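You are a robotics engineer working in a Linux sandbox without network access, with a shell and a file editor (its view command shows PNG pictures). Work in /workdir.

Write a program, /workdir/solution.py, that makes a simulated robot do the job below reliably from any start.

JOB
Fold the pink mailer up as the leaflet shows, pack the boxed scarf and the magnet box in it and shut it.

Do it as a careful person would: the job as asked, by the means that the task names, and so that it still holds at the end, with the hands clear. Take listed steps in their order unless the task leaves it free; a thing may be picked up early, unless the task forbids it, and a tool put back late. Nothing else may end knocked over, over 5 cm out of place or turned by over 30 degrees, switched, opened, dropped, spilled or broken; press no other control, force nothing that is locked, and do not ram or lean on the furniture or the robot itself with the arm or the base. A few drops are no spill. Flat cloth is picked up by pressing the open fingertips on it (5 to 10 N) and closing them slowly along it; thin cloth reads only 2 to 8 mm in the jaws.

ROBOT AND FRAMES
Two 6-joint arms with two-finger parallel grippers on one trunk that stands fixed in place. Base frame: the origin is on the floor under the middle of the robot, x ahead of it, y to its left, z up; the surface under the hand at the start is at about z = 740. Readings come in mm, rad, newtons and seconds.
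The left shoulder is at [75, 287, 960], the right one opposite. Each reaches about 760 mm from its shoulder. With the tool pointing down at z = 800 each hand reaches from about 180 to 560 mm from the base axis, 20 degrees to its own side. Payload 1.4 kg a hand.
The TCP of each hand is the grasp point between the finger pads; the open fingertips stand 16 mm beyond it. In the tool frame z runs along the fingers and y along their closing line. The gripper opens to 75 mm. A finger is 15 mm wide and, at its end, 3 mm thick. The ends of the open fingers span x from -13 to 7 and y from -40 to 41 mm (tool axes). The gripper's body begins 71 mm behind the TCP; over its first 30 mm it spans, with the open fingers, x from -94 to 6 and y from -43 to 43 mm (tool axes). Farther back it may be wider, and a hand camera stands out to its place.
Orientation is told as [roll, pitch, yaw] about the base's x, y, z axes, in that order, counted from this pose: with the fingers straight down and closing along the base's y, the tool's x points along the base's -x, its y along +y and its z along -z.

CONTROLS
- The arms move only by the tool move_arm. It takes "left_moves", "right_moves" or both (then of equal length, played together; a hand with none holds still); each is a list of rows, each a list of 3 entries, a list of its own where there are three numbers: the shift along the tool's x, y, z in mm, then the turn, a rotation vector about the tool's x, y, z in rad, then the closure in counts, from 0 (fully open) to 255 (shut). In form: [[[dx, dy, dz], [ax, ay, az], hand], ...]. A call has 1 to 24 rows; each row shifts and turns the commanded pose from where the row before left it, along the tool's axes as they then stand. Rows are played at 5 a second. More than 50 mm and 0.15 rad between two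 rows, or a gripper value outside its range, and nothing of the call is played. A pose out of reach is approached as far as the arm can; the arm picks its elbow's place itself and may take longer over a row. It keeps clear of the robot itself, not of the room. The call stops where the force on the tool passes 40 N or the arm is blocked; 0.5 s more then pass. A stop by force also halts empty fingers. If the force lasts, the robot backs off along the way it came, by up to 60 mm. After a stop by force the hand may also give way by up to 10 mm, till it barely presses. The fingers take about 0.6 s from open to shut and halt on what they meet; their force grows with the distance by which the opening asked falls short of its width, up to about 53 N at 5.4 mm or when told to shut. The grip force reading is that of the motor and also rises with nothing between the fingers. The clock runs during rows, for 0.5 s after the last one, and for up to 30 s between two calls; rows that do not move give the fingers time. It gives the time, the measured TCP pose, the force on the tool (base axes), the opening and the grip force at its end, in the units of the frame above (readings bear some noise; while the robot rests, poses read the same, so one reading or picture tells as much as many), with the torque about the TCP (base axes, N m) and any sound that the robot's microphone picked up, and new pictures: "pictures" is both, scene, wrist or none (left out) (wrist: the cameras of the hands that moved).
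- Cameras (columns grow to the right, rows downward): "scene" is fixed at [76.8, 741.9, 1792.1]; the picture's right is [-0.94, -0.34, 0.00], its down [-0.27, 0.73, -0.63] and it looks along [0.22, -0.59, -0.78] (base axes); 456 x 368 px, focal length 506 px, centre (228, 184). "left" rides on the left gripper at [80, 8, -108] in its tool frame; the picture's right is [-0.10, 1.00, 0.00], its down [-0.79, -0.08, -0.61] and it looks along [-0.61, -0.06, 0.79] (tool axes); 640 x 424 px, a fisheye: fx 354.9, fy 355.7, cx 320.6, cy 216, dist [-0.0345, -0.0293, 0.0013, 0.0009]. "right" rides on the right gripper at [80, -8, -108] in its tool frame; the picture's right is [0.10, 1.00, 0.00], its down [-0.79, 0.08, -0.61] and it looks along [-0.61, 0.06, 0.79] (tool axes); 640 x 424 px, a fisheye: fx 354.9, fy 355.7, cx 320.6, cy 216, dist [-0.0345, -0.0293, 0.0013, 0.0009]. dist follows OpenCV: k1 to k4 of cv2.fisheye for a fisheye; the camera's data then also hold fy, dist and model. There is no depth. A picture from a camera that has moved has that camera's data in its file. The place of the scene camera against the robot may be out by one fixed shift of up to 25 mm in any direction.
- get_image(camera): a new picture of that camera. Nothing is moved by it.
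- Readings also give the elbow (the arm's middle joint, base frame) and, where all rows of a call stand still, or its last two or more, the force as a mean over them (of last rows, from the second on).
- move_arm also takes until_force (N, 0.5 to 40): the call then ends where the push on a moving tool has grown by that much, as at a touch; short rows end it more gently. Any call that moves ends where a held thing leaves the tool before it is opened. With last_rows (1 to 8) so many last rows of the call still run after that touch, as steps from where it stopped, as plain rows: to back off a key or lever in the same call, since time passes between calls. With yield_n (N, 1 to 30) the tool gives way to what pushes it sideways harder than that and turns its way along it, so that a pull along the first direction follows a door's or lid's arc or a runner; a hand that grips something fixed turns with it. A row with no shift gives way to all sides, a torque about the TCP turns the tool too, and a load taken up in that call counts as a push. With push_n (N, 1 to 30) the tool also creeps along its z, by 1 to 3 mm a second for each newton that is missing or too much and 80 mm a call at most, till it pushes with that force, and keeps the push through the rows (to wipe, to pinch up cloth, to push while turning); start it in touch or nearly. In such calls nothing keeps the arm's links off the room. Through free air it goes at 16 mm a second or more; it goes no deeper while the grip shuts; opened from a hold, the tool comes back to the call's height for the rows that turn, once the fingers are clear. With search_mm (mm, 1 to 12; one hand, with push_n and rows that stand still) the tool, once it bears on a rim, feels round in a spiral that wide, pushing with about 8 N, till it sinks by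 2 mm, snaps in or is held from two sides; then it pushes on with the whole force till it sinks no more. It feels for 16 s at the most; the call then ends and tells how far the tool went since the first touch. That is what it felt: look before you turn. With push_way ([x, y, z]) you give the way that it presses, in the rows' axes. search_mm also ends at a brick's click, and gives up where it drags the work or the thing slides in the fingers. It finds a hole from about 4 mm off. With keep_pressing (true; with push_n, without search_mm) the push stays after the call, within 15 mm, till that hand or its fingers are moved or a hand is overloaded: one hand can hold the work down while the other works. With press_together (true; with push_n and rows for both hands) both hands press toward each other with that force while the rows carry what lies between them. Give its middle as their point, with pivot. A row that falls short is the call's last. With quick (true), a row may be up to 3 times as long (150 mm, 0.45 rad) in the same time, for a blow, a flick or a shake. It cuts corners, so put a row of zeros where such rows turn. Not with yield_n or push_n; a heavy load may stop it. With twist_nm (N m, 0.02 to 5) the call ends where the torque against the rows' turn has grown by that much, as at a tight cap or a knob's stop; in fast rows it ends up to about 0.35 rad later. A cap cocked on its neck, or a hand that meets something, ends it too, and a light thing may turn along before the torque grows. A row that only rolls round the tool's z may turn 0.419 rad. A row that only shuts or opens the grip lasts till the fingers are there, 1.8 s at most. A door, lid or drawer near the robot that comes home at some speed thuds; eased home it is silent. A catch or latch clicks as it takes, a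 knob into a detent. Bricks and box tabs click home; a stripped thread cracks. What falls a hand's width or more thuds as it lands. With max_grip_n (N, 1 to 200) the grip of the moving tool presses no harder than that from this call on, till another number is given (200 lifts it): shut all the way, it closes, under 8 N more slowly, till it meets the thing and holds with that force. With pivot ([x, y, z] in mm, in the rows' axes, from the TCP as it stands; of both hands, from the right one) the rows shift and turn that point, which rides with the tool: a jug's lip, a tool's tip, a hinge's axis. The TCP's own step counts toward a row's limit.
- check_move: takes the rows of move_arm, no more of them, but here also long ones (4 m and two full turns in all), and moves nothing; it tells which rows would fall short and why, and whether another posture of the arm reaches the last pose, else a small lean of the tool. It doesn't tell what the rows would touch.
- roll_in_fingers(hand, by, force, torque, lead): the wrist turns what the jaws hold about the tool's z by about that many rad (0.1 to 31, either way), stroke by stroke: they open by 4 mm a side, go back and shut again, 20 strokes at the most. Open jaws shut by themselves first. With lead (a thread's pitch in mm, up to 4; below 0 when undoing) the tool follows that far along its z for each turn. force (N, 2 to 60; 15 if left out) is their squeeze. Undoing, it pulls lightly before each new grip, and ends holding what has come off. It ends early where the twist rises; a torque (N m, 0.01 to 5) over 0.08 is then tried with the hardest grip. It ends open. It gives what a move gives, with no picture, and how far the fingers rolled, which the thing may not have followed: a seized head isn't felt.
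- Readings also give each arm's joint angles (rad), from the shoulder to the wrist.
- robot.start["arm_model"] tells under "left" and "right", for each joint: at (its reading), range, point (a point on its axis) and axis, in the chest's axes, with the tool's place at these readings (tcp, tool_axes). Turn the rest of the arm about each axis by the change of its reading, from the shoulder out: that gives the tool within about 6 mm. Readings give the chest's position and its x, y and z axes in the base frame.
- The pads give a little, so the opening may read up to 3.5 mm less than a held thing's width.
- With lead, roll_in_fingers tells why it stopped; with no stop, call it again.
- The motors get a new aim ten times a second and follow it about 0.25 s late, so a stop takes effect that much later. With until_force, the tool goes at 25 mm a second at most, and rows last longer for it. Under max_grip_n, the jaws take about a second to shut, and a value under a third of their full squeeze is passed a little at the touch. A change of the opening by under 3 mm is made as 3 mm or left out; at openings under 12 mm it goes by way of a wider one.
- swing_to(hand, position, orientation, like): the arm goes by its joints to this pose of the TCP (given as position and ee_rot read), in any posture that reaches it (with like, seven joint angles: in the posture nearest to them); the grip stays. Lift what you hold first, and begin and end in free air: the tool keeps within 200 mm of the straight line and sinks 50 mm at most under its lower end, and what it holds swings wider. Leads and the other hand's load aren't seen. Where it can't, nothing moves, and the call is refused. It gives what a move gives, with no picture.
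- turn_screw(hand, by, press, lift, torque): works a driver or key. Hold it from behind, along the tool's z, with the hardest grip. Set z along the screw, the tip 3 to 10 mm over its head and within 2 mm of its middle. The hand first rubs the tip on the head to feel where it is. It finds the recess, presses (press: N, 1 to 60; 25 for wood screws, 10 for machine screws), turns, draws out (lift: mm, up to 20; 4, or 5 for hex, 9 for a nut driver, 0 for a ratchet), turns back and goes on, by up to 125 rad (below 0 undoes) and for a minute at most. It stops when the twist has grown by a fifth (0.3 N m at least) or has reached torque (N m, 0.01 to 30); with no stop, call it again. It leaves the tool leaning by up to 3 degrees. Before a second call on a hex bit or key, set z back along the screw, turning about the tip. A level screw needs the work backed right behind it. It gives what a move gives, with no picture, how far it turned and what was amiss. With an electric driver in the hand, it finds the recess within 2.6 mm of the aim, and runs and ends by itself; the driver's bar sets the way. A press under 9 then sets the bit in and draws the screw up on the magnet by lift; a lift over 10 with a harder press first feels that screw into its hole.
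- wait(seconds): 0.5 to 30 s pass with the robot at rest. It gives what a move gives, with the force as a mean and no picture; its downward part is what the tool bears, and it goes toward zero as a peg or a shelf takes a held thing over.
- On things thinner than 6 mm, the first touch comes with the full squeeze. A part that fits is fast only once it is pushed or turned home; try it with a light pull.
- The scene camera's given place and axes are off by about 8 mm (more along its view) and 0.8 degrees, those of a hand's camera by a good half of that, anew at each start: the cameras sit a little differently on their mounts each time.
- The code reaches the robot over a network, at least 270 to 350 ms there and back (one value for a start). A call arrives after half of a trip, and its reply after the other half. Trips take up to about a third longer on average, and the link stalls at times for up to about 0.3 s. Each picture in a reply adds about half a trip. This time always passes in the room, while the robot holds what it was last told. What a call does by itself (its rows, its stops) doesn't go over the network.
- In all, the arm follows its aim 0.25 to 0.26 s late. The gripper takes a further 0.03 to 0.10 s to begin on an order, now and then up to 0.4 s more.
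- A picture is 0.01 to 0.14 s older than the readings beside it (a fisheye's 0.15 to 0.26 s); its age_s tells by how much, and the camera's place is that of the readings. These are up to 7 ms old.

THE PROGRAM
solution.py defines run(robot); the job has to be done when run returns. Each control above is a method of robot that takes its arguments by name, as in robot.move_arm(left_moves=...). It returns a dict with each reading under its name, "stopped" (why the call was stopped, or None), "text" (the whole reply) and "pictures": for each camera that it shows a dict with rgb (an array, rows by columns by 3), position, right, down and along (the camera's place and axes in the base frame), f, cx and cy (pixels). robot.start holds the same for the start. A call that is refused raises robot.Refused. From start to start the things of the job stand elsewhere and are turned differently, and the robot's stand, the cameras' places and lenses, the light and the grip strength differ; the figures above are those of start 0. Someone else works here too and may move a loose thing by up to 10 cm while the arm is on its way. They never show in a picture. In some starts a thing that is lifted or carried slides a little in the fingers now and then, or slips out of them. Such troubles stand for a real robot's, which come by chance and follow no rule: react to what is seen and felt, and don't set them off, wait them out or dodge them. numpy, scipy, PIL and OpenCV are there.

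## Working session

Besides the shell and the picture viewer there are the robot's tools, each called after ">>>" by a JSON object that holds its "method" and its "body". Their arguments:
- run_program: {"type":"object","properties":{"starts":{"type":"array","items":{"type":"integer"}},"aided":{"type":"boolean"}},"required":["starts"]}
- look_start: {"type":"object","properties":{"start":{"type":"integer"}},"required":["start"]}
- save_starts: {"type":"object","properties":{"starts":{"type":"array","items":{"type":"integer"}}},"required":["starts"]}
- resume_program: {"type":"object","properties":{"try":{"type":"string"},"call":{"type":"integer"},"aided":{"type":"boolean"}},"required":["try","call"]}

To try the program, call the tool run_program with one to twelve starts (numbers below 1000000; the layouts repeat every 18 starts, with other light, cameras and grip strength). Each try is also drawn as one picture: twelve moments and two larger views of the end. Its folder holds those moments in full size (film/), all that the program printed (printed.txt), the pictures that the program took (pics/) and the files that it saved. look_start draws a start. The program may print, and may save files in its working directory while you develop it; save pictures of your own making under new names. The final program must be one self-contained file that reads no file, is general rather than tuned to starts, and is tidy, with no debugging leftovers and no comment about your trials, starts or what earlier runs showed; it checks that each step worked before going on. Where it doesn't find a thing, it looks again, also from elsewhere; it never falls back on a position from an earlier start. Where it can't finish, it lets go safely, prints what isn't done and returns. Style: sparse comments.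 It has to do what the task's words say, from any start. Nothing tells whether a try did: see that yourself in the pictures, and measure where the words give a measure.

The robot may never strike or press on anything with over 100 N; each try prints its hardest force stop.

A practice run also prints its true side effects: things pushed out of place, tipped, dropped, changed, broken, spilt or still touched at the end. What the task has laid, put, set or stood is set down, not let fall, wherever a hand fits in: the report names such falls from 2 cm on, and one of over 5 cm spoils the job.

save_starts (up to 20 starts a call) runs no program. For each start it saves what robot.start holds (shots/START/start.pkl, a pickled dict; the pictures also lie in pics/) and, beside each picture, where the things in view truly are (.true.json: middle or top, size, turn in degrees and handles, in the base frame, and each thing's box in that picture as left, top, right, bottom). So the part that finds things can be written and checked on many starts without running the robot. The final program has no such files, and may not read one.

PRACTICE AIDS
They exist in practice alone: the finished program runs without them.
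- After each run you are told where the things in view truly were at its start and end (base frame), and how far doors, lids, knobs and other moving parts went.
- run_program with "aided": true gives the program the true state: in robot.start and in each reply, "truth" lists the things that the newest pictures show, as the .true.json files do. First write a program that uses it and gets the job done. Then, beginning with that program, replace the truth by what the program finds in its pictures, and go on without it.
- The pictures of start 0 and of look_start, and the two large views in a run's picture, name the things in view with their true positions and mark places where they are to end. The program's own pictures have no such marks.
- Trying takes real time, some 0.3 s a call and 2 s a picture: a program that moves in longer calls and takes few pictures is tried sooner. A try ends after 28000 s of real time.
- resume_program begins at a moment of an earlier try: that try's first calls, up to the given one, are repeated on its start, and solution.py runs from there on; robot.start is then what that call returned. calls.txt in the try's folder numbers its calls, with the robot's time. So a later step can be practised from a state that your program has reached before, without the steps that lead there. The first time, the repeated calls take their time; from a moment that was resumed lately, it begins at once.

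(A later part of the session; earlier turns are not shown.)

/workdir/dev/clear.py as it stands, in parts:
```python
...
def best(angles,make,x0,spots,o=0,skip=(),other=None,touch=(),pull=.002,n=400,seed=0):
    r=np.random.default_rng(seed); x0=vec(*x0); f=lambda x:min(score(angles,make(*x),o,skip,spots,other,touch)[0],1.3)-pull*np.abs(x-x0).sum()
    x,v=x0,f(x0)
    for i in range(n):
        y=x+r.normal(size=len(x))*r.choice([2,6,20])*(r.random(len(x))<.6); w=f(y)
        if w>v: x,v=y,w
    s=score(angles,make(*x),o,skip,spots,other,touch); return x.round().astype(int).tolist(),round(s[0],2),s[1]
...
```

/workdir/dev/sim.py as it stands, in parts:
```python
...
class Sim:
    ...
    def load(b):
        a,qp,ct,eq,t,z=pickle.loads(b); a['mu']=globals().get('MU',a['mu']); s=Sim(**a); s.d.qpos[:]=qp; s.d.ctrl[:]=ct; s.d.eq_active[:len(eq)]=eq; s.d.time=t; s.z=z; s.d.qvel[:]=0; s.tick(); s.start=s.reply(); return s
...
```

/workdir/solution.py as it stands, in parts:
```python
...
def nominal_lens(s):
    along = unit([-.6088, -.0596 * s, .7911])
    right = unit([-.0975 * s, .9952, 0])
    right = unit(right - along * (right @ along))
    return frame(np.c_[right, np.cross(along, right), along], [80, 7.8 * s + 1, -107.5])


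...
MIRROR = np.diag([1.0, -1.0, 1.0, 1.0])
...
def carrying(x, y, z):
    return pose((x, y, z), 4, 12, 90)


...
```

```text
truly, parts that move: pink mailer left front ear turns from 90 (shut) to 0 (open) degrees: -0 at the start, -45.2 to 153.1 on the way, 89.5 at the end; pink mailer right front ear turns from 90 (shut) to 0 (open) degrees: -0 at the start, -34.6 to 160 on the way, 89.5 at the end; pink mailer left outer wall turns from 90 (shut) to 0 (open) degrees: -0 at the start, -0 to 90.4 on the way, 89.6 at the end; pink mailer left wall top turns from 90 (shut) to 0 (open) degrees: 0 at the start, 0 to 98.2 on the way, 81.9 at the end; pink mailer front wall turns from 90 (shut) to 0 (open) degrees: 0 at the start, 0 to 151.2 on the way, 89.4 at the end; pink mailer right outer wall turns from 90 (shut) to 0 (open) degrees: -0 at the start, -0.1 to 90.5 on the way, 89.6 at the end; pink mailer right wall top turns from 90 (shut) to 0 (open) degrees: 0 at the start, -0.1 to 99.1 on the way, 92.6 at the end; pink mailer left inner wall turns from 90 (shut) to 0 (open) degrees: 0 at the start, -0.9 to 110.5 on the way, 97.4 at the end
The mailer is folded, packed and shut.

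start 1018: the program ran to its end; ended at 1153 s after 561 calls; force stops 1, the hardest at 43 N; side effects: none; picture: runs/049_start1018/film.png
truly, at the start (base frame, mm): pink mailer middle [431.0, -130.0, 741.0], turned -90.0 degrees; boxed scarf middle [496.0, 217.0, 749.0], turned -116.0 degrees; pink mailer inside top [435.0, -130.0, 743.0], turned -90.0 degrees; magnet box middle [499.0, -457.0, 748.0], turned -87.0 degrees; pink mailer right inner wall middle [431.0, -316.0, 741.0], turned to 0.0 degrees (shut 90.0, open 0.0); pink mailer right front ear middle [348.0, -239.0, 741.0], turned to -0.0 degrees (shut 90.0, open 0.0); pink mailer right wall top middle [431.0, -283.0, 741.0], turned to 0.0 degrees (shut 90.0, open 0.0); pink mailer right outer wall middle [431.0, -249.0, 741.0], turned to -0.0 degrees (shut 90.0, open 0.0)
truly, at the end (base frame, mm): pink mailer middle [393.0, -7.0, 741.0], turned -92.0 degrees; boxed scarf middle [398.0, -7.0, 752.0], turned -92.0 degrees; pink mailer inside top [397.0, -7.0, 743.0], turned -92.0 degrees; magnet box middle [395.0, -8.0, 769.0], turned -93.0 degrees; pink mailer right wall top middle [390.0, -92.0, 803.0], turned to 82.9 degrees (shut 90.0, open 0.0); pink mailer left wall top middle [396.0, 79.0, 802.0], turned to 92.2 degrees (shut 90.0, open 0.0); pink mailer right outer wall middle [390.0, -95.0, 772.0], turned to 89.6 degrees (shut 90.0, open 0.0); pink mailer left outer wall middle [396.0, 82.0, 772.0], turned to 89.6 degrees (shut 90.0, open 0.0); pink mailer right inner wall middle [390.0, -88.0, 773.0], turned to 96.4 degrees (shut 90.0, open 0.0); pink mailer right lid wing middle [392.0, -81.0, 778.0], turned to 96.2 degrees (shut 90.0, open 0.0); pink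 mailer left inner wall middle [396.0, 75.0, 772.0], turned to 87.1 degrees (shut 90.0, open 0.0); pink mailer left lid wing middle [397.0, 68.0, 778.0], turned to 96.2 degrees (shut 90.0, open 0.0); pink mailer lid middle [394.0, -7.0, 800.0], turned to 91.2 degrees (shut 90.0, open 0.0); pink mailer front wall middle [339.0, -5.0, 772.0], turned to 89.4 degrees (shut 90.0, open 0.0); pink mailer tuck flap middle [342.0, -5.0, 771.0], turned to 88.4 degrees (shut 90.0, open 0.0); pink mailer back wall middle [447.0, -8.0, 772.0], turned to 91.0 degrees (shut 90.0, open 0.0)
truly, parts that move: pink mailer right inner wall turns from 90 (shut) to 0 (open) degrees: 0 at the start, -0.9 to 110.5 on the way, 96.4 at the end; pink mailer right front ear turns from 90 (shut) to 0 (open) degrees: -0 at the start, -38 to 160.1 on the way, 89.5 at the end; pink mailer right wall top turns from 90 (shut) to 0 (open) degrees: 0 at the start, 0 to 98.6 on the way, 82.9 at the end; pink mailer right outer wall turns from 90 (shut) to 0 (open) degrees: -0 at the start, -0 to 90.4 on the way, 89.6 at the end; pink mailer left outer wall turns from 90 (shut) to 0 (open) degrees: -0 at the start, -0.2 to 90.5 on the way, 89.6 at the end; pink mailer left wall top turns from 90 (shut) to 0 (open) degrees: 0 at the start, -0.1 to 98.9 on the way, 92.2 at the end; pink mailer left front ear turns from 90 (shut) to 0 (open) degrees: -0 at the start, -32.3 to 168.5 on the way, 89.5 at the end; pink mailer left inner wall turns from 90 (shut) to 0 (open) degrees: 0 at the start, -0.8 to 110.5 on the way, 87.1 at the end
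The mailer is folded, packed and shut.

start 1019: the program ran to its end; ended at 1119 s after 562 calls; force stops 3, the hardest at 40 N; side effects: none; picture: runs/049_start1019/film.png
truly, at the start (base frame, mm): pink mailer middle [381.0, -80.0, 741.0], turned -90.0 degrees; boxed scarf middle [449.0, 257.0, 749.0], turned -114.0 degrees; pink mailer inside top [385.0, -80.0, 743.0], turned -90.0 degrees; magnet box middle [415.0, -402.0, 748.0], turned -79.0 degrees; pink mailer right front ear middle [298.0, -189.0, 741.0], turned to -0.0 degrees (shut 90.0, open 0.0); pink mailer left front ear middle [298.0, 29.0, 741.0], turned to -0.0 degrees (shut 90.0, open 0.0); pink mailer right outer wall middle [381.0, -199.0, 741.0], turned to -0.0 degrees (shut 90.0, open 0.0); pink mailer front wall middle [297.0, -80.0, 741.0], turned to 0.0 degrees (shut 90.0, open 0.0); pink mailer right wall top middle [381.0, -233.0, 741.0], turned to 0.0 degrees (shut 90.0, open 0.0); pink mailer right inner wall middle [381.0, -266.0, 741.0], turned to 0.0 degrees (shut 90.0, open 0.0); pink mailer left wall top middle [381.0, 73.0, 741.0], turned to 0.0 degrees (shut 90.0, open 0.0); pink mailer left outer wall middle [381.0, 39.0, 741.0], turned to -0.0 degrees (shut 90.0, open 0.0); pink mailer left inner wall middle [381.0, 106.0, 741.0], turned to 0.0 degrees (shut 90.0, open 0.0); pink mailer right back ear middle [464.0, -189.0, 741.0], turned to 0.0 degrees (shut 90.0, open 0.0); pink mailer back wall middle [466.0, -80.0, 741.0], turned to -0.0 degrees (shut 90.0, open 0.0); pink mailer left back ear middle [464.0, 29.0, 741.0], turned to 0.0 degrees (shut 90.0, open 0.0)
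truly, at the end (base frame, mm): pink mailer middle [420.0, -27.0, 741.0], turned -91.0 degrees; boxed scarf middle [419.0, -16.0, 752.0], turned -92.0 degrees; pink mailer inside top [424.0, -27.0, 743.0], turned -91.0 degrees; magnet box middle [425.0, -29.0, 769.0], turned -88.0 degrees; pink mailer right wall top middle [419.0, -112.0, 803.0], turned to 82.5 degrees (shut 90.0, open 0.0); pink mailer right outer wall middle [419.0, -115.0, 772.0], turned to 89.6 degrees (shut 90.0, open 0.0); pink mailer right inner wall middle [419.0, -108.0, 773.0], turned to 96.7 degrees (shut 90.0, open 0.0); pink mailer right lid wing middle [420.0, -102.0, 778.0], turned to 94.6 degrees (shut 90.0, open 0.0); pink mailer left wall top middle [422.0, 59.0, 803.0], turned to 84.7 degrees (shut 90.0, open 0.0); pink mailer left outer wall middle [422.0, 62.0, 772.0], turned to 89.6 degrees (shut 90.0, open 0.0); pink mailer left inner wall middle [422.0, 55.0, 773.0], turned to 94.6 degrees (shut 90.0, open 0.0); pink mailer left lid wing middle [423.0, 48.0, 778.0], turned to 95.2 degrees (shut 90.0, open 0.0); pink mailer lid middle [421.0, -27.0, 800.0], turned to 91.3 degrees (shut 90.0, open 0.0); pink mailer front wall middle [366.0, -25.0, 772.0], turned to 89.3 degrees (shut 90.0, open 0.0); pink mailer tuck flap middle [369.0, -25.0, 771.0], turned to 88.2 degrees (shut 90.0, open 0.0); pink mailer back wall middle [474.0, -28.0, 772.0], turned to 91.1 degrees (shut 90.0, open 0.0)
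truly, parts that move: pink mailer right front ear turns from 90 (shut) to 0 (open) degrees: -0 at the start, -40.4 to 150.6 on the way, 89.5 at the end; pink mailer left front ear turns from 90 (shut) to 0 (open) degrees: -0 at the start, -29.9 to 168.6 on the way, 89.8 at the end; pink mailer right outer wall turns from 90 (shut) to 0 (open) degrees: -0 at the start, -0 to 90.4 on the way, 89.6 at the end; pink mailer front wall turns from 90 (shut) to 0 (open) degrees: 0 at the start, 0 to 149.8 on the way, 89.3 at the end; pink mailer right wall top turns from 90 (shut) to 0 (open) degrees: 0 at the start, 0 to 98.8 on the way, 82.5 at the end; pink mailer right inner wall turns from 90 (shut) to 0 (open) degrees: 0 at the start, -0.9 to 110.9 on the way, 96.7 at the end; pink mailer left wall top turns from 90 (shut) to 0 (open) degrees: 0 at the start, 0 to 98.7 on the way, 84.7 at the end; pink mailer left outer wall turns from 90 (shut) to 0 (open) degrees: -0 at the start, -0.4 to 90.5 on the way, 89.6 at the end
The mailer is folded, packed and shut.

start 1020: the program ran to its end; ended at 1141 s after 547 calls; force stops 0; side effects: none; picture: runs/049_start1020/film.png
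truly, at the start (base frame, mm): pink mailer middle [481.0, -30.0, 741.0], turned -90.0 degrees; boxed scarf middle [518.0, 343.0, 749.0], turned -65.0 degrees; pink mailer inside top [485.0, -30.0, 743.0], turned -90.0 degrees; magnet box middle [527.0, -358.0, 748.0], turned -98.0 degrees; pink mailer right inner wall middle [481.0, -216.0, 741.0], turned to 0.0 degrees (shut 90.0, open 0.0)
truly, at the end (base frame, mm): boxed scarf middle [400.0, -8.0, 752.0], turned -86.0 degrees; pink mailer inside top [400.0, -8.0, 743.0], turned -87.0 degrees; magnet box middle [402.0, -7.0, 769.0], turned -86.0 degrees; pink mailer right wall top middle [401.0, -93.0, 803.0], turned to 85.3 degrees (shut 90.0, open 0.0); pink mailer left wall top middle [391.0, 77.0, 802.0], turned to 93.5 degrees (shut 90.0, open 0.0); pink mailer right outer wall middle [401.0, -96.0, 772.0], turned to 89.6 degrees (shut 90.0, open 0.0); pink mailer left outer wall middle [391.0, 80.0, 772.0], turned to 89.6 degrees (shut 90.0, open 0.0); pink mailer right inner wall middle [401.0, -89.0, 773.0], turned to 94.0 degrees (shut 90.0, open 0.0); pink mailer left inner wall middle [391.0, 73.0, 772.0], turned to 85.8 degrees (shut 90.0, open 0.0); pink mailer left lid wing middle [393.0, 67.0, 778.0], turned to 96.0 degrees (shut 90.0, open 0.0); pink mailer lid middle [396.0, -8.0, 800.0], turned to 91.4 degrees (shut 90.0, open 0.0); pink mailer front wall middle [342.0, -11.0, 772.0], turned to 89.3 degrees (shut 90.0, open 0.0); pink mailer tuck flap middle [345.0, -11.0, 771.0], turned to 88.1 degrees (shut 90.0, open 0.0); pink mailer back wall middle [449.0, -5.0, 772.0], turned to 91.0 degrees (shut 90.0, open 0.0)
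truly, parts that move: pink mailer right inner wall turns from 90 (shut) to 0 (open) degrees: 0 at the start, -0.9 to 110.3 on the way, 94 at the end; pink mailer right outer wall turns from 90 (shut) to 0 (open) degrees: -0 at the start, -0 to 90.4 on the way, 89.6 at the end; pink mailer right wall top turns from 90 (shut) to 0 (open) degrees: 0 at the start, 0 to 97.7 on the way, 85.3 at the end; pink mailer left outer wall turns from 90 (shut) to 0 (open) degrees: -0 at the start, -0.1 to 90.4 on the way, 89.6 at the end; pink mailer left wall top turns from 90 (shut) to 0 (open) degrees: 0 at the start, -0.1 to 99.1 on the way, 93.5 at the end; pink mailer right front ear turns from 90 (shut) to 0 (open) degrees: -0 at the start, -43.2 to 153.4 on the way, 89.5 at the end; pink mailer left front ear turns from 90 (shut) to 0 (open) degrees: -0 at the start, -33.6 to 157.1 on the way, 89.5 at the end; pink mailer left inner wall turns from 90 (shut) to 0 (open) degrees: 0 at the start, -0.7 to 110.5 on the way, 85.8 at the end
The mailer is folded, packed and shut.

start 1021: the program ran to its end; ended at 1158 s after 570 calls; force stops 0; side effects: none; picture: runs/049_start1021/film.png
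truly, at the start (base frame, mm): pink mailer middle [481.0, 20.0, 741.0], turned -90.0 degrees; boxed scarf middle [505.0, 341.0, 749.0], turned -107.0 degrees; pink mailer inside top [485.0, 20.0, 743.0], turned -90.0 degrees; magnet box middle [543.0, -303.0, 748.0], turned -86.0 degrees; pink mailer left inner wall middle [481.0, 206.0, 741.0], turned to 0.0 degrees (shut 90.0, open 0.0); pink mailer left front ear middle [398.0, 129.0, 741.0], turned to -0.0 degrees (shut 90.0, open 0.0); pink mailer right inner wall middle [481.0, -166.0, 741.0], turned to 0.0 degrees (shut 90.0, open 0.0)
truly, at the end (base frame, mm): pink mailer left wall top middle [408.0, 83.0, 803.0], turned to 82.1 degrees (shut 90.0, open 0.0); pink mailer right wall top middle [406.0, -88.0, 803.0], turned to 86.0 degrees (shut 90.0, open 0.0); pink mailer left outer wall middle [408.0, 86.0, 772.0], turned to 89.6 degrees (shut 90.0, open 0.0); pink mailer right outer wall middle [405.0, -91.0, 772.0], turned to 89.6 degrees (shut 90.0, open 0.0); pink mailer left inner wall middle [408.0, 79.0, 773.0], turned to 97.1 degrees (shut 90.0, open 0.0); pink mailer right inner wall middle [406.0, -84.0, 773.0], turned to 93.4 degrees (shut 90.0, open 0.0); pink mailer left lid wing middle [409.0, 74.0, 778.0], turned to 90.6 degrees (shut 90.0, open 0.0); pink mailer lid middle [407.0, -2.0, 800.0], turned to 91.2 degrees (shut 90.0, open 0.0); pink mailer front wall middle [352.0, -2.0, 772.0], turned to 89.4 degrees (shut 90.0, open 0.0); pink mailer tuck flap middle [355.0, -2.0, 771.0], turned to 88.4 degrees (shut 90.0, open 0.0); pink mailer back wall middle [460.0, -3.0, 772.0], turned to 91.0 degrees (shut 90.0, open 0.0)
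truly, parts that move: pink mailer left inner wall turns from 90 (shut) to 0 (open) degrees: 0 at the start, -1 to 110.5 on the way, 97.1 at the end; pink mailer left front ear turns from 90 (shut) to 0 (open) degrees: -0 at the start, -45.5 to 155.4 on the way, 89.5 at the end; pink mailer right inner wall turns from 90 (shut) to 0 (open) degrees: 0 at the start, -1.6 to 108.2 on the way, 93.4 at the end; pink mailer left wall top turns from 90 (shut) to 0 (open) degrees: 0 at the start, -0.1 to 98.2 on the way, 82.1 at the end; pink mailer left outer wall turns from 90 (shut) to 0 (open) degrees: -0 at the start, -0 to 90.4 on the way, 89.6 at the end; pink mailer right outer wall turns from 90 (shut) to 0 (open) degrees: -0 at the start, -0.6 to 90.5 on the way, 89.6 at the end; pink mailer right front ear turns from 90 (shut) to 0 (open) degrees: -0 at the start, -35.2 to 163.2 on the way, 89.5 at the end; pink mailer right wall top turns from 90 (shut) to 0 (open) degrees: 0 at the start, -0.8 to 99 on the way, 86 at the end
The mailer is folded, packed and shut.

start 1022: the program ran to its end; ended at 1231 s after 603 calls; force stops 0; side effects: none; picture: runs/049_start1022/film.png
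truly, at the start (base frame, mm): pink mailer middle [481.0, -30.0, 741.0], turned -90.0 degrees; boxed scarf middle [527.0, 293.0, 749.0], turned -91.0 degrees; pink mailer inside top [485.0, -30.0, 743.0], turned -90.0 degrees; magnet box middle [529.0, -356.0, 748.0], turned -80.0 degrees; pink mailer right front ear middle [398.0, -139.0, 741.0], turned to -0.0 degrees (shut 90.0, open 0.0); pink mailer front wall middle [397.0, -30.0, 741.0], turned to 0.0 degrees (shut 90.0, open 0.0); pink mailer right outer wall middle [481.0, -149.0, 741.0], turned to -0.0 degrees (shut 90.0, open 0.0); pink mailer right wall top middle [481.0, -183.0, 741.0], turned to 0.0 degrees (shut 90.0, open 0.0); pink mailer right inner wall middle [481.0, -216.0, 741.0], turned to 0.0 degrees (shut 90.0, open 0.0); pink mailer left front ear middle [398.0, 79.0, 741.0], turned to -0.0 degrees (shut 90.0, open 0.0); pink mailer right back ear middle [564.0, -138.0, 741.0], turned to 0.0 degrees (shut 90.0, open 0.0); pink mailer back wall middle [566.0, -30.0, 741.0], turned to -0.0 degrees (shut 90.0, open 0.0); pink mailer left outer wall middle [481.0, 89.0, 741.0], turned to -0.0 degrees (shut 90.0, open 0.0); pink mailer left wall top middle [481.0, 123.0, 741.0], turned to 0.0 degrees (shut 90.0, open 0.0); pink mailer left back ear middle [564.0, 79.0, 741.0], turned to 0.0 degrees (shut 90.0, open 0.0); pink mailer right lid wing middle [649.0, -129.0, 741.0], turned to 0.0 degrees (shut 90.0, open 0.0)
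truly, at the end (base frame, mm): boxed scarf middle [407.0, -19.0, 752.0], turned -96.0 degrees; pink mailer inside top [408.0, -20.0, 743.0], turned -95.0 degrees; magnet box middle [407.0, -21.0, 769.0], turned -94.0 degrees; pink mailer right wall top middle [397.0, -105.0, 803.0], turned to 85.8 degrees (shut 90.0, open 0.0); pink mailer left wall top middle [411.0, 65.0, 802.0], turned to 93.5 degrees (shut 90.0, open 0.0); pink mailer right outer wall middle [397.0, -108.0, 772.0], turned to 89.6 degrees (shut 90.0, open 0.0); pink mailer right inner wall middle [397.0, -101.0, 773.0], turned to 93.5 degrees (shut 90.0, open 0.0); pink mailer left outer wall middle [411.0, 69.0, 772.0], turned to 89.6 degrees (shut 90.0, open 0.0); pink mailer right lid wing middle [399.0, -95.0, 778.0], turned to 94.5 degrees (shut 90.0, open 0.0); pink mailer left inner wall middle [411.0, 61.0, 772.0], turned to 85.8 degrees (shut 90.0, open 0.0); pink mailer left lid wing middle [411.0, 56.0, 778.0], turned to 93.2 degrees (shut 90.0, open 0.0); pink mailer lid middle [405.0, -20.0, 800.0], turned to 91.4 degrees (shut 90.0, open 0.0); pink mailer front wall middle [350.0, -15.0, 772.0], turned to 89.4 degrees (shut 90.0, open 0.0); pink mailer tuck flap middle [353.0, -15.0, 771.0], turned to 88.1 degrees (shut 90.0, open 0.0); pink mailer back wall middle [457.0, -24.0, 772.0], turned to 91.0 degrees (shut 90.0, open 0.0)
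truly, parts that move: pink mailer right front ear turns from 90 (shut) to 0 (open) degrees: -0 at the start, -39.3 to 159.5 on the way, 89.5 at the end; pink mailer front wall turns from 90 (shut) to 0 (open) degrees: 0 at the start, -0.2 to 149.6 on the way, 89.4 at the end; pink mailer right outer wall turns from 90 (shut) to 0 (open) degrees: -0 at the start, -0 to 90.4 on the way, 89.6 at the end; pink mailer right wall top turns from 90 (shut) to 0 (open) degrees: 0 at the start, 0 to 98.6 on the way, 85.8 at the end; pink mailer right inner wall turns from 90 (shut) to 0 (open) degrees: 0 at the start, -1.1 to 110.2 on the way, 93.5 at the end; pink mailer left front ear turns from 90 (shut) to 0 (open) degrees: -0 at the start, -31.4 to 159.7 on the way, 89.5 at the end; pink mailer right back ear turns from 90 (shut) to 0 (open) degrees: 0 at the start, -29.1 to 160.2 on the way, 89.5 at the end; pink mailer back wall turns from 90 (shut) to 0 (open) degrees: -0 at the start, -0 to 148.5 on the way, 91 at the end
The mailer is folded, packed and shut.

start 1023: the program ran to its end; ended at 1171 s after 558 calls; force stops 0; side effects: none; picture: runs/049_start1023/film.png
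truly, at the start (base frame, mm): pink mailer middle [431.0, 20.0, 741.0], turned -90.0 degrees; boxed scarf middle [498.0, 335.0, 749.0], turned -117.0 degrees; pink mailer inside top [435.0, 20.0, 743.0], turned -90.0 degrees; magnet box middle [469.0, -305.0, 748.0], turned -101.0 degrees; pink mailer right front ear middle [348.0, -89.0, 741.0], turned to -0.0 degrees (shut 90.0, open 0.0); pink mailer front wall middle [347.0, 20.0, 741.0], turned to 0.0 degrees (shut 90.0, open 0.0); pink mailer left front ear middle [348.0, 129.0, 741.0], turned to -0.0 degrees (shut 90.0, open 0.0); pink mailer right outer wall middle [431.0, -99.0, 741.0], turned to -0.0 degrees (shut 90.0, open 0.0); pink mailer right wall top middle [431.0, -133.0, 741.0], turned to 0.0 degrees (shut 90.0, open 0.0); pink mailer right inner wall middle [431.0, -166.0, 741.0], turned to 0.0 degrees (shut 90.0, open 0.0); pink mailer left outer wall middle [431.0, 139.0, 741.0], turned to -0.0 degrees (shut 90.0, open 0.0); pink mailer left wall top middle [431.0, 173.0, 741.0], turned to 0.0 degrees (shut 90.0, open 0.0); pink mailer left inner wall middle [431.0, 206.0, 741.0], turned to 0.0 degrees (shut 90.0, open 0.0); pink mailer right back ear middle [514.0, -88.0, 741.0], turned to 0.0 degrees (shut 90.0, open 0.0); pink mailer back wall middle [516.0, 20.0, 741.0], turned to -0.0 degrees (shut 90.0, open 0.0); pink mailer left back ear middle [514.0, 129.0, 741.0], turned to 0.0 degrees (shut 90.0, open 0.0)
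truly, at the end (base frame, mm): pink mailer right wall top middle [412.0, -72.0, 802.0], turned to 91.5 degrees (shut 90.0, open 0.0); pink mailer left wall top middle [406.0, 98.0, 803.0], turned to 82.8 degrees (shut 90.0, open 0.0); pink mailer right outer wall middle [412.0, -75.0, 772.0], turned to 89.6 degrees (shut 90.0, open 0.0); pink mailer right inner wall middle [412.0, -68.0, 772.0], turned to 87.8 degrees (shut 90.0, open 0.0); pink mailer right lid wing middle [413.0, -61.0, 778.0], turned to 95.8 degrees (shut 90.0, open 0.0); pink mailer left outer wall middle [406.0, 102.0, 772.0], turned to 89.6 degrees (shut 90.0, open 0.0); pink mailer left inner wall middle [406.0, 95.0, 773.0], turned to 96.4 degrees (shut 90.0, open 0.0); pink mailer left lid wing middle [407.0, 89.0, 778.0], turned to 93.9 degrees (shut 90.0, open 0.0); pink mailer lid middle [410.0, 13.0, 800.0], turned to 91.2 degrees (shut 90.0, open 0.0); pink mailer front wall middle [355.0, 11.0, 772.0], turned to 89.3 degrees (shut 90.0, open 0.0); pink mailer tuck flap middle [358.0, 11.0, 771.0], turned to 88.4 degrees (shut 90.0, open 0.0)
truly, parts that move: pink mailer right front ear turns from 90 (shut) to 0 (open) degrees: -0 at the start, -34.8 to 157.7 on the way, 89.8 at the end; pink mailer front wall turns from 90 (shut) to 0 (open) degrees: 0 at the start, 0 to 150.5 on the way, 89.3 at the end; pink mailer left front ear turns from 90 (shut) to 0 (open) degrees: -0 at the start, -43 to 158.5 on the way, 89.5 at the end; pink mailer right outer wall turns from 90 (shut) to 0 (open) degrees: -0 at the start, -0.1 to 90.4 on the way, 89.6 at the end; pink mailer right wall top turns from 90 (shut) to 0 (open) degrees: 0 at the start, -0.1 to 99 on the way, 91.5 at the end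; pink mailer right inner wall turns from 90 (shut) to 0 (open) degrees: 0 at the start, -0.7 to 106.4 on the way, 87.8 at the end; pink mailer left outer wall turns from 90 (shut) to 0 (open) degrees: -0 at the start, -0.1 to 90.4 on the way, 89.6 at the end; pink mailer left wall top turns from 90 (shut) to 0 (open) degrees: 0 at the start, -1.1 to 98.6 on the way, 82.8 at the end
The mailer is folded, packed and shut.

start 1024: the program ran to its end; ended at 1200 s after 568 calls; force stops 0; side effects: none; picture: runs/049_start1024/film.png
truly, at the start (base frame, mm): pink mailer middle [481.0, -80.0, 741.0], turned -90.0 degrees; boxed scarf middle [524.0, 275.0, 749.0], turned -91.0 degrees; pink mailer inside top [485.0, -80.0, 743.0], turned -90.0 degrees; magnet box middle [534.0, -399.0, 748.0], turned -88.0 degrees; pink mailer right front ear middle [398.0, -189.0, 741.0], turned to -0.0 degrees (shut 90.0, open 0.0); pink mailer front wall middle [397.0, -80.0, 741.0], turned to 0.0 degrees (shut 90.0, open 0.0); pink mailer right outer wall middle [481.0, -199.0, 741.0], turned to -0.0 degrees (shut 90.0, open 0.0); pink mailer left front ear middle [398.0, 29.0, 741.0], turned to -0.0 degrees (shut 90.0, open 0.0); pink mailer right wall top middle [481.0, -233.0, 741.0], turned to 0.0 degrees (shut 90.0, open 0.0); pink mailer right inner wall middle [481.0, -266.0, 741.0], turned to 0.0 degrees (shut 90.0, open 0.0); pink mailer left outer wall middle [481.0, 39.0, 741.0], turned to -0.0 degrees (shut 90.0, open 0.0); pink mailer right back ear middle [564.0, -189.0, 741.0], turned to 0.0 degrees (shut 90.0, open 0.0); pink mailer back wall middle [566.0, -80.0, 741.0], turned to -0.0 degrees (shut 90.0, open 0.0); pink mailer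 left wall top middle [481.0, 73.0, 741.0], turned to 0.0 degrees (shut 90.0, open 0.0); pink mailer left inner wall middle [481.0, 106.0, 741.0], turned to 0.0 degrees (shut 90.0, open 0.0); pink mailer left back ear middle [564.0, 29.0, 741.0], turned to 0.0 degrees (shut 90.0, open 0.0)
truly, at the end (base frame, mm): pink mailer middle [399.0, -6.0, 741.0], turned -89.0 degrees; boxed scarf middle [400.0, -2.0, 752.0], turned -89.0 degrees; pink mailer inside top [403.0, -6.0, 743.0], turned -89.0 degrees; magnet box middle [404.0, -7.0, 769.0], turned -89.0 degrees; pink mailer right wall top middle [401.0, -91.0, 803.0], turned to 84.7 degrees (shut 90.0, open 0.0); pink mailer left wall top middle [397.0, 79.0, 803.0], turned to 86.1 degrees (shut 90.0, open 0.0); pink mailer left front ear middle [366.0, 78.0, 771.0], turned to 89.5 degrees (shut 90.0, open 0.0); pink mailer right outer wall middle [401.0, -95.0, 772.0], turned to 89.6 degrees (shut 90.0, open 0.0); pink mailer left outer wall middle [397.0, 82.0, 772.0], turned to 89.6 degrees (shut 90.0, open 0.0); pink mailer right inner wall middle [401.0, -87.0, 773.0], turned to 94.6 degrees (shut 90.0, open 0.0); pink mailer left inner wall middle [397.0, 75.0, 773.0], turned to 93.2 degrees (shut 90.0, open 0.0); pink mailer right lid wing middle [402.0, -81.0, 778.0], turned to 94.2 degrees (shut 90.0, open 0.0); pink mailer left lid wing middle [398.0, 69.0, 778.0], turned to 95.4 degrees (shut 90.0, open 0.0); pink mailer lid middle [399.0, -6.0, 800.0], turned to 91.4 degrees (shut 90.0, open 0.0); pink mailer front wall middle [345.0, -7.0, 772.0], turned to 89.4 degrees (shut 90.0, open 0.0); pink mailer tuck flap middle [348.0, -7.0, 771.0], turned to 88.2 degrees (shut 90.0, open 0.0)
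truly, parts that move: pink mailer right front ear turns from 90 (shut) to 0 (open) degrees: -0 at the start, -43.8 to 168 on the way, 89.5 at the end; pink mailer front wall turns from 90 (shut) to 0 (open) degrees: 0 at the start, -1.1 to 150.8 on the way, 89.4 at the end; pink mailer right outer wall turns from 90 (shut) to 0 (open) degrees: -0 at the start, -0 to 90.4 on the way, 89.6 at the end; pink mailer left front ear turns from 90 (shut) to 0 (open) degrees: -0 at the start, -33.5 to 160.6 on the way, 89.5 at the end; pink mailer right wall top turns from 90 (shut) to 0 (open) degrees: 0 at the start, -0.3 to 98.8 on the way, 84.7 at the end; pink mailer right inner wall turns from 90 (shut) to 0 (open) degrees: 0 at the start, -1.6 to 106.6 on the way, 94.6 at the end; pink mailer left outer wall turns from 90 (shut) to 0 (open) degrees: -0 at the start, -0.1 to 90.5 on the way, 89.6 at the end; pink mailer right back ear turns from 90 (shut) to 0 (open) degrees: 0 at the start, -14.1 to 154.2 on the way, 89.5 at the end
The mailer is folded, packed and shut.

start 1025: the program ran to its end; ended at 1160 s after 552 calls; force stops 1, the hardest at 40 N; side effects: none; picture: runs/049_start1025/film.png
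truly, at the start (base frame, mm): pink mailer middle [431.0, 20.0, 741.0], turned -90.0 degrees; boxed scarf middle [457.0, 341.0, 749.0], turned -82.0 degrees; pink mailer inside top [435.0, 20.0, 743.0], turned -90.0 degrees; magnet box middle [488.0, -309.0, 748.0], turned -91.0 degrees; pink mailer right front ear middle [348.0, -89.0, 741.0], turned to -0.0 degrees (shut 90.0, open 0.0); pink mailer front wall middle [347.0, 20.0, 741.0], turned to 0.0 degrees (shut 90.0, open 0.0); pink mailer right outer wall middle [431.0, -99.0, 741.0], turned to -0.0 degrees (shut 90.0, open 0.0); pink mailer right wall top middle [431.0, -133.0, 741.0], turned to 0.0 degrees (shut 90.0, open 0.0); pink mailer right inner wall middle [431.0, -166.0, 741.0], turned to 0.0 degrees (shut 90.0, open 0.0); pink mailer left front ear middle [348.0, 129.0, 741.0], turned to -0.0 degrees (shut 90.0, open 0.0); pink mailer right back ear middle [514.0, -89.0, 741.0], turned to 0.0 degrees (shut 90.0, open 0.0); pink mailer back wall middle [516.0, 20.0, 741.0], turned to -0.0 degrees (shut 90.0, open 0.0); pink mailer left outer wall middle [431.0, 139.0, 741.0], turned to -0.0 degrees (shut 90.0, open 0.0); pink mailer left wall top middle [431.0, 173.0, 741.0], turned to 0.0 degrees (shut 90.0, open 0.0); pink mailer left inner wall middle [431.0, 206.0, 741.0], turned to 0.0 degrees (shut 90.0, open 0.0); pink mailer left back ear middle [514.0, 129.0, 741.0], turned to 0.0 degrees (shut 90.0, open 0.0)
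truly, at the end (base frame, mm): pink mailer right wall top middle [407.0, -80.0, 803.0], turned to 86.5 degrees (shut 90.0, open 0.0); pink mailer left wall top middle [405.0, 91.0, 803.0], turned to 90.2 degrees (shut 90.0, open 0.0); pink mailer left outer wall middle [405.0, 94.0, 772.0], turned to 89.5 degrees (shut 90.0, open 0.0); pink mailer right outer wall middle [407.0, -83.0, 772.0], turned to 89.6 degrees (shut 90.0, open 0.0); pink mailer left inner wall middle [405.0, 87.0, 773.0], turned to 89.1 degrees (shut 90.0, open 0.0); pink mailer right inner wall middle [407.0, -76.0, 773.0], turned to 92.8 degrees (shut 90.0, open 0.0); pink mailer left lid wing middle [406.0, 79.0, 778.0], turned to 97.9 degrees (shut 90.0, open 0.0); pink mailer lid middle [407.0, 6.0, 800.0], turned to 91.4 degrees (shut 90.0, open 0.0); pink mailer front wall middle [352.0, 5.0, 772.0], turned to 89.3 degrees (shut 90.0, open 0.0); pink mailer tuck flap middle [355.0, 5.0, 771.0], turned to 88.1 degrees (shut 90.0, open 0.0); pink mailer back wall middle [460.0, 6.0, 772.0], turned to 91.0 degrees (shut 90.0, open 0.0)
truly, parts that move: pink mailer right front ear turns from 90 (shut) to 0 (open) degrees: -0 at the start, -34.3 to 162.2 on the way, 89.9 at the end; pink mailer front wall turns from 90 (shut) to 0 (open) degrees: 0 at the start, 0 to 150.8 on the way, 89.3 at the end; pink mailer right outer wall turns from 90 (shut) to 0 (open) degrees: -0 at the start, -0.1 to 90.4 on the way, 89.6 at the end; pink mailer right wall top turns from 90 (shut) to 0 (open) degrees: 0 at the start, -0.1 to 98.9 on the way, 86.5 at the end; pink mailer right inner wall turns from 90 (shut) to 0 (open) degrees: 0 at the start, -0.8 to 107.8 on the way, 92.8 at the end; pink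 mailer left front ear turns from 90 (shut) to 0 (open) degrees: -0 at the start, -44.1 to 163.8 on the way, 89.5 at the end; pink mailer right back ear turns from 90 (shut) to 0 (open) degrees: 0 at the start, -27.8 to 155.8 on the way, 89.7 at the end; pink mailer back wall turns from 90 (shut) to 0 (open) degrees: -0 at the start, -0 to 148.5 on the way, 91 at the end
The mailer is folded, packed and shut.

start 1026: the program ran to its end; ended at 1091 s after 531 calls; force stops 3, the hardest at 42 N; side effects: none; picture: runs/049_start1026/film.png
truly, at the start (base frame, mm): pink mailer middle [331.0, -80.0, 741.0], turned -90.0 degrees; boxed scarf middle [385.0, 270.0, 749.0], turned -118.0 degrees; pink mailer inside top [335.0, -80.0, 743.0], turned -90.0 degrees; magnet box middle [381.0, -399.0, 748.0], turned -89.0 degrees; pink mailer right wall top middle [331.0, -233.0, 741.0], turned to 0.0 degrees (shut 90.0, open 0.0); pink mailer left front ear middle [248.0, 29.0, 741.0], turned to -0.0 degrees (shut 90.0, open 0.0); pink mailer right inner wall middle [331.0, -266.0, 741.0], turned to 0.0 degrees (shut 90.0, open 0.0); pink mailer right outer wall middle [331.0, -199.0, 741.0], turned to -0.0 degrees (shut 90.0, open 0.0); pink mailer left outer wall middle [331.0, 39.0, 741.0], turned to -0.0 degrees (shut 90.0, open 0.0); pink mailer left wall top middle [331.0, 73.0, 741.0], turned to 0.0 degrees (shut 90.0, open 0.0); pink mailer right front ear middle [248.0, -189.0, 741.0], turned to -0.0 degrees (shut 90.0, open 0.0); pink mailer left inner wall middle [331.0, 106.0, 741.0], turned to 0.0 degrees (shut 90.0, open 0.0); pink mailer right back ear middle [414.0, -189.0, 741.0], turned to 0.0 degrees (shut 90.0, open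 0.0); pink mailer front wall middle [247.0, -80.0, 741.0], turned to 0.0 degrees (shut 90.0, open 0.0); pink mailer left back ear middle [414.0, 29.0, 741.0], turned to 0.0 degrees (shut 90.0, open 0.0); pink mailer back wall middle [416.0, -80.0, 741.0], turned to -0.0 degrees (shut 90.0, open 0.0)
truly, at the end (base frame, mm): pink mailer middle [400.0, -4.0, 741.0], turned -89.0 degrees; boxed scarf middle [404.0, -5.0, 752.0], turned -88.0 degrees; pink mailer inside top [404.0, -4.0, 743.0], turned -89.0 degrees; magnet box middle [403.0, -5.0, 769.0], turned -89.0 degrees; pink mailer right wall top middle [402.0, -90.0, 803.0], turned to 83.8 degrees (shut 90.0, open 0.0); pink mailer left wall top middle [398.0, 81.0, 802.0], turned to 93.7 degrees (shut 90.0, open 0.0); pink mailer right outer wall middle [402.0, -93.0, 772.0], turned to 89.6 degrees (shut 90.0, open 0.0); pink mailer left outer wall middle [398.0, 84.0, 772.0], turned to 89.6 degrees (shut 90.0, open 0.0); pink mailer right inner wall middle [401.0, -86.0, 773.0], turned to 95.5 degrees (shut 90.0, open 0.0); pink mailer left inner wall middle [398.0, 77.0, 772.0], turned to 85.6 degrees (shut 90.0, open 0.0); pink mailer left lid wing middle [399.0, 70.0, 778.0], turned to 95.4 degrees (shut 90.0, open 0.0); pink mailer lid middle [400.0, -4.0, 800.0], turned to 91.5 degrees (shut 90.0, open 0.0); pink mailer front wall middle [345.0, -6.0, 772.0], turned to 89.4 degrees (shut 90.0, open 0.0); pink mailer tuck flap middle [348.0, -6.0, 771.0], turned to 88.1 degrees (shut 90.0, open 0.0); pink mailer back wall middle [453.0, -3.0, 772.0], turned to 91.0 degrees (shut 90.0, open 0.0); mailer leaflet middle [740.0, -120.0, 873.0], turned -99.0 degrees
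truly, parts that move: pink mailer right wall top turns from 90 (shut) to 0 (open) degrees: 0 at the start, 0 to 98.6 on the way, 83.8 at the end; pink mailer left front ear turns from 90 (shut) to 0 (open) degrees: -0 at the start, -32.4 to 155.3 on the way, 89.5 at the end; pink mailer right inner wall turns from 90 (shut) to 0 (open) degrees: 0 at the start, -1 to 110.5 on the way, 95.5 at the end; pink mailer right outer wall turns from 90 (shut) to 0 (open) degrees: -0 at the start, -0 to 90.4 on the way, 89.6 at the end; pink mailer left outer wall turns from 90 (shut) to 0 (open) degrees: -0 at the start, -0 to 90.4 on the way, 89.6 at the end; pink mailer left wall top turns from 90 (shut) to 0 (open) degrees: 0 at the start, -0.1 to 99.1 on the way, 93.7 at the end; pink mailer right front ear turns from 90 (shut) to 0 (open) degrees: -0 at the start, -41.4 to 162.3 on the way, 89.5 at the end; pink mailer left inner wall turns from 90 (shut) to 0 (open) degrees: 0 at the start, -0.8 to 101.4 on the way, 85.6 at the end
The mailer is folded, packed and shut.
```

View /workdir/runs/049_start1015/film.png

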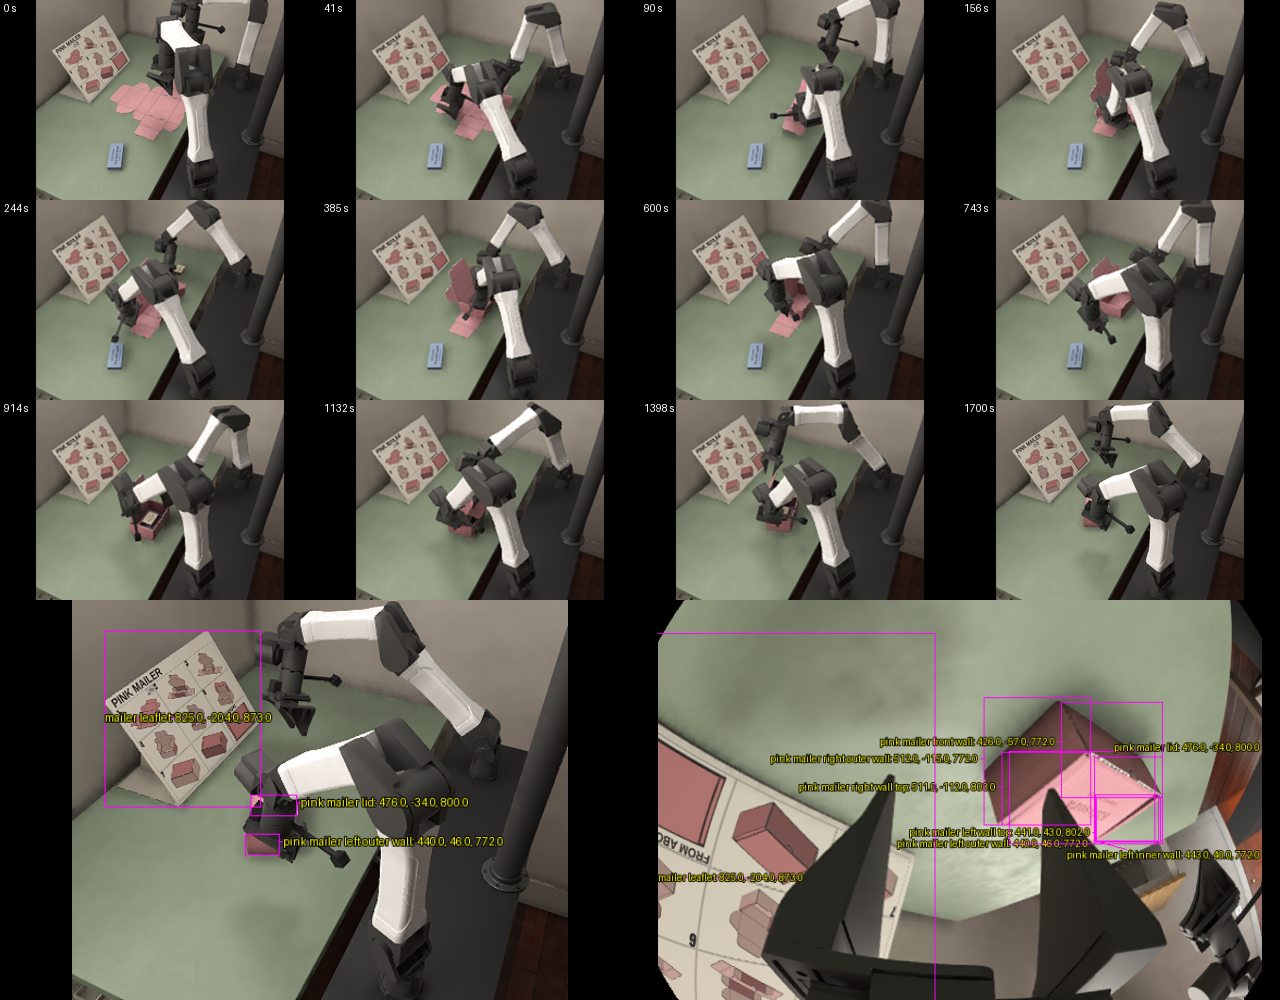

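```bash
cd /workdir; ls runs/049_start1015 runs/049_start1015/film; ls runs/049_start1015/pics | wc -l; ls runs/049_start1015/pics | head -8; head -c 900 runs/049_start1015/calls.txt; for s in runs/049_*; do echo $s $(grep -ci "stopped\|force" $s/calls.txt) $(grep -ci "thud\|left the tool\|slip" $s/calls.txt); done
```

```text
runs/049_start1015:
calls.txt
film
film.png
pics
printed.txt
solution.py

runs/049_start1015/film:
00_0s.png
01_41s.png
02_90s.png
03_156s.png
04_244s.png
05_385s.png
06_600s.png
07_743s.png
08_914s.png
09_1132s.png
10_1398s.png
11_1700s.png
264
000_left.json
000_left.png
000_right.json
000_right.png
000_scene.json
000_scene.png
001_scene.json
001_scene.png
1 0.2 s get_image
2 0.8 s get_image
3 1.3 s get_image
4 4.7 s move_arm
5 5.1 s get_image
6 5.7 s get_image
7 8.4 s move_arm
8 8.7 s get_image
9 9.3 s get_image
10 10.0 s get_image
11 10.8 s get_image
12 13.4 s move_arm
13 18.6 s move_arm
14 19.0 s get_image
15 20.8 s move_arm
16 22.3 s move_arm
17 24.0 s move_arm
18 26.1 s move_arm
19 29.7 s move_arm
20 30.1 s get_image
21 32.5 s move_arm
22 34.2 s move_arm
23 35.9 s move_arm
24 38.8 s move_arm
25 41.2 s move_arm
26 44.5 s move_arm
27 46.1 s move_arm
28 46.5 s get_image
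29 49.7 s move_arm
30 51.6 s move_arm
31 53.4 s move_arm
32 53.8 s get_image
33 55.7 s move_arm
34 57.4 s move_arm
35 59.8 s move_arm
36 62.0 s move_arm
37 64.4 s move_arm
38 68.0 s move_arm
39 71.7 s move_arm
40 73.0 s move_arm
41 76.1 s move_arm
42 77.6 s move_arm
43 79.7 s move_arm
44 82.8 s move_arm
45 84.3 s move_arm
46 87.3 s move_arm
47 89.6 s move_arm
48 100.6 s wruns/049_start1015 0 0
runs/049_start1016 0 0
runs/049_start1017 0 0
runs/049_start1018 0 0
runs/049_start1019 0 0
runs/049_start1020 0 0
runs/049_start1021 0 0
runs/049_start1022 0 0
runs/049_start1023 0 0
runs/049_start1024 0 0
runs/049_start1025 0 0
runs/049_start1026 0 0
```

```bash
cd /workdir; cat > tmp/packed.py <<'EOF'
import sys,glob,json,cv2,numpy as np
sys.dont_write_bytecode=True; sys.path.insert(0,'/workdir')
import solution as S
tiles=[]
for d in sorted(glob.glob(f'/workdir/runs/{sys.argv[1]}_*')):
    row=[]
    for arm,s in (('left',1),('right',-1)):
        want=S.carrying(0,-5,108); want=(want if s>0 else S.MIRROR@want@S.MIRROR)@S.nominal_lens(s); best=None
        for f in sorted(glob.glob(f'{d}/pics/*_{arm}.json')):
            j=json.load(open(f)); p=np.array(j['position']); a=np.array(j['along'])
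            if a@want[:3,2]>.975 and abs(p[2]-740-want[2,3])<14 and abs(p[1]-want[1,3])<85: best=f
        im=cv2.imread(best[:-4]+'png') if best else np.zeros((424,640,3),'uint8')
        im=cv2.resize(im[0:340,110:530],(260,210),interpolation=cv2.INTER_AREA)
        cv2.putText(im,d[-4:]+' '+(best.split('/')[-1][:-5] if best else '-'),(4,16),0,.5,(0,255,255),2); row.append(im)
    tiles.append(np.hstack(row))
while len(tiles)%3: tiles.append(tiles[0]*0)
cv2.imwrite('/workdir/tmp/packed.png',np.vstack([np.hstack(tiles[i:i+3]) for i in range(0,len(tiles),3)]))
EOF
python tmp/packed.py 049; cat runs/049_start1016/printed.txt | head -20
```

```text
Trying to raise the back wall: the mailer is not where it was
Trying to raise the back wall: the mailer is not where it was
The mailer is folded, packed and shut.
```

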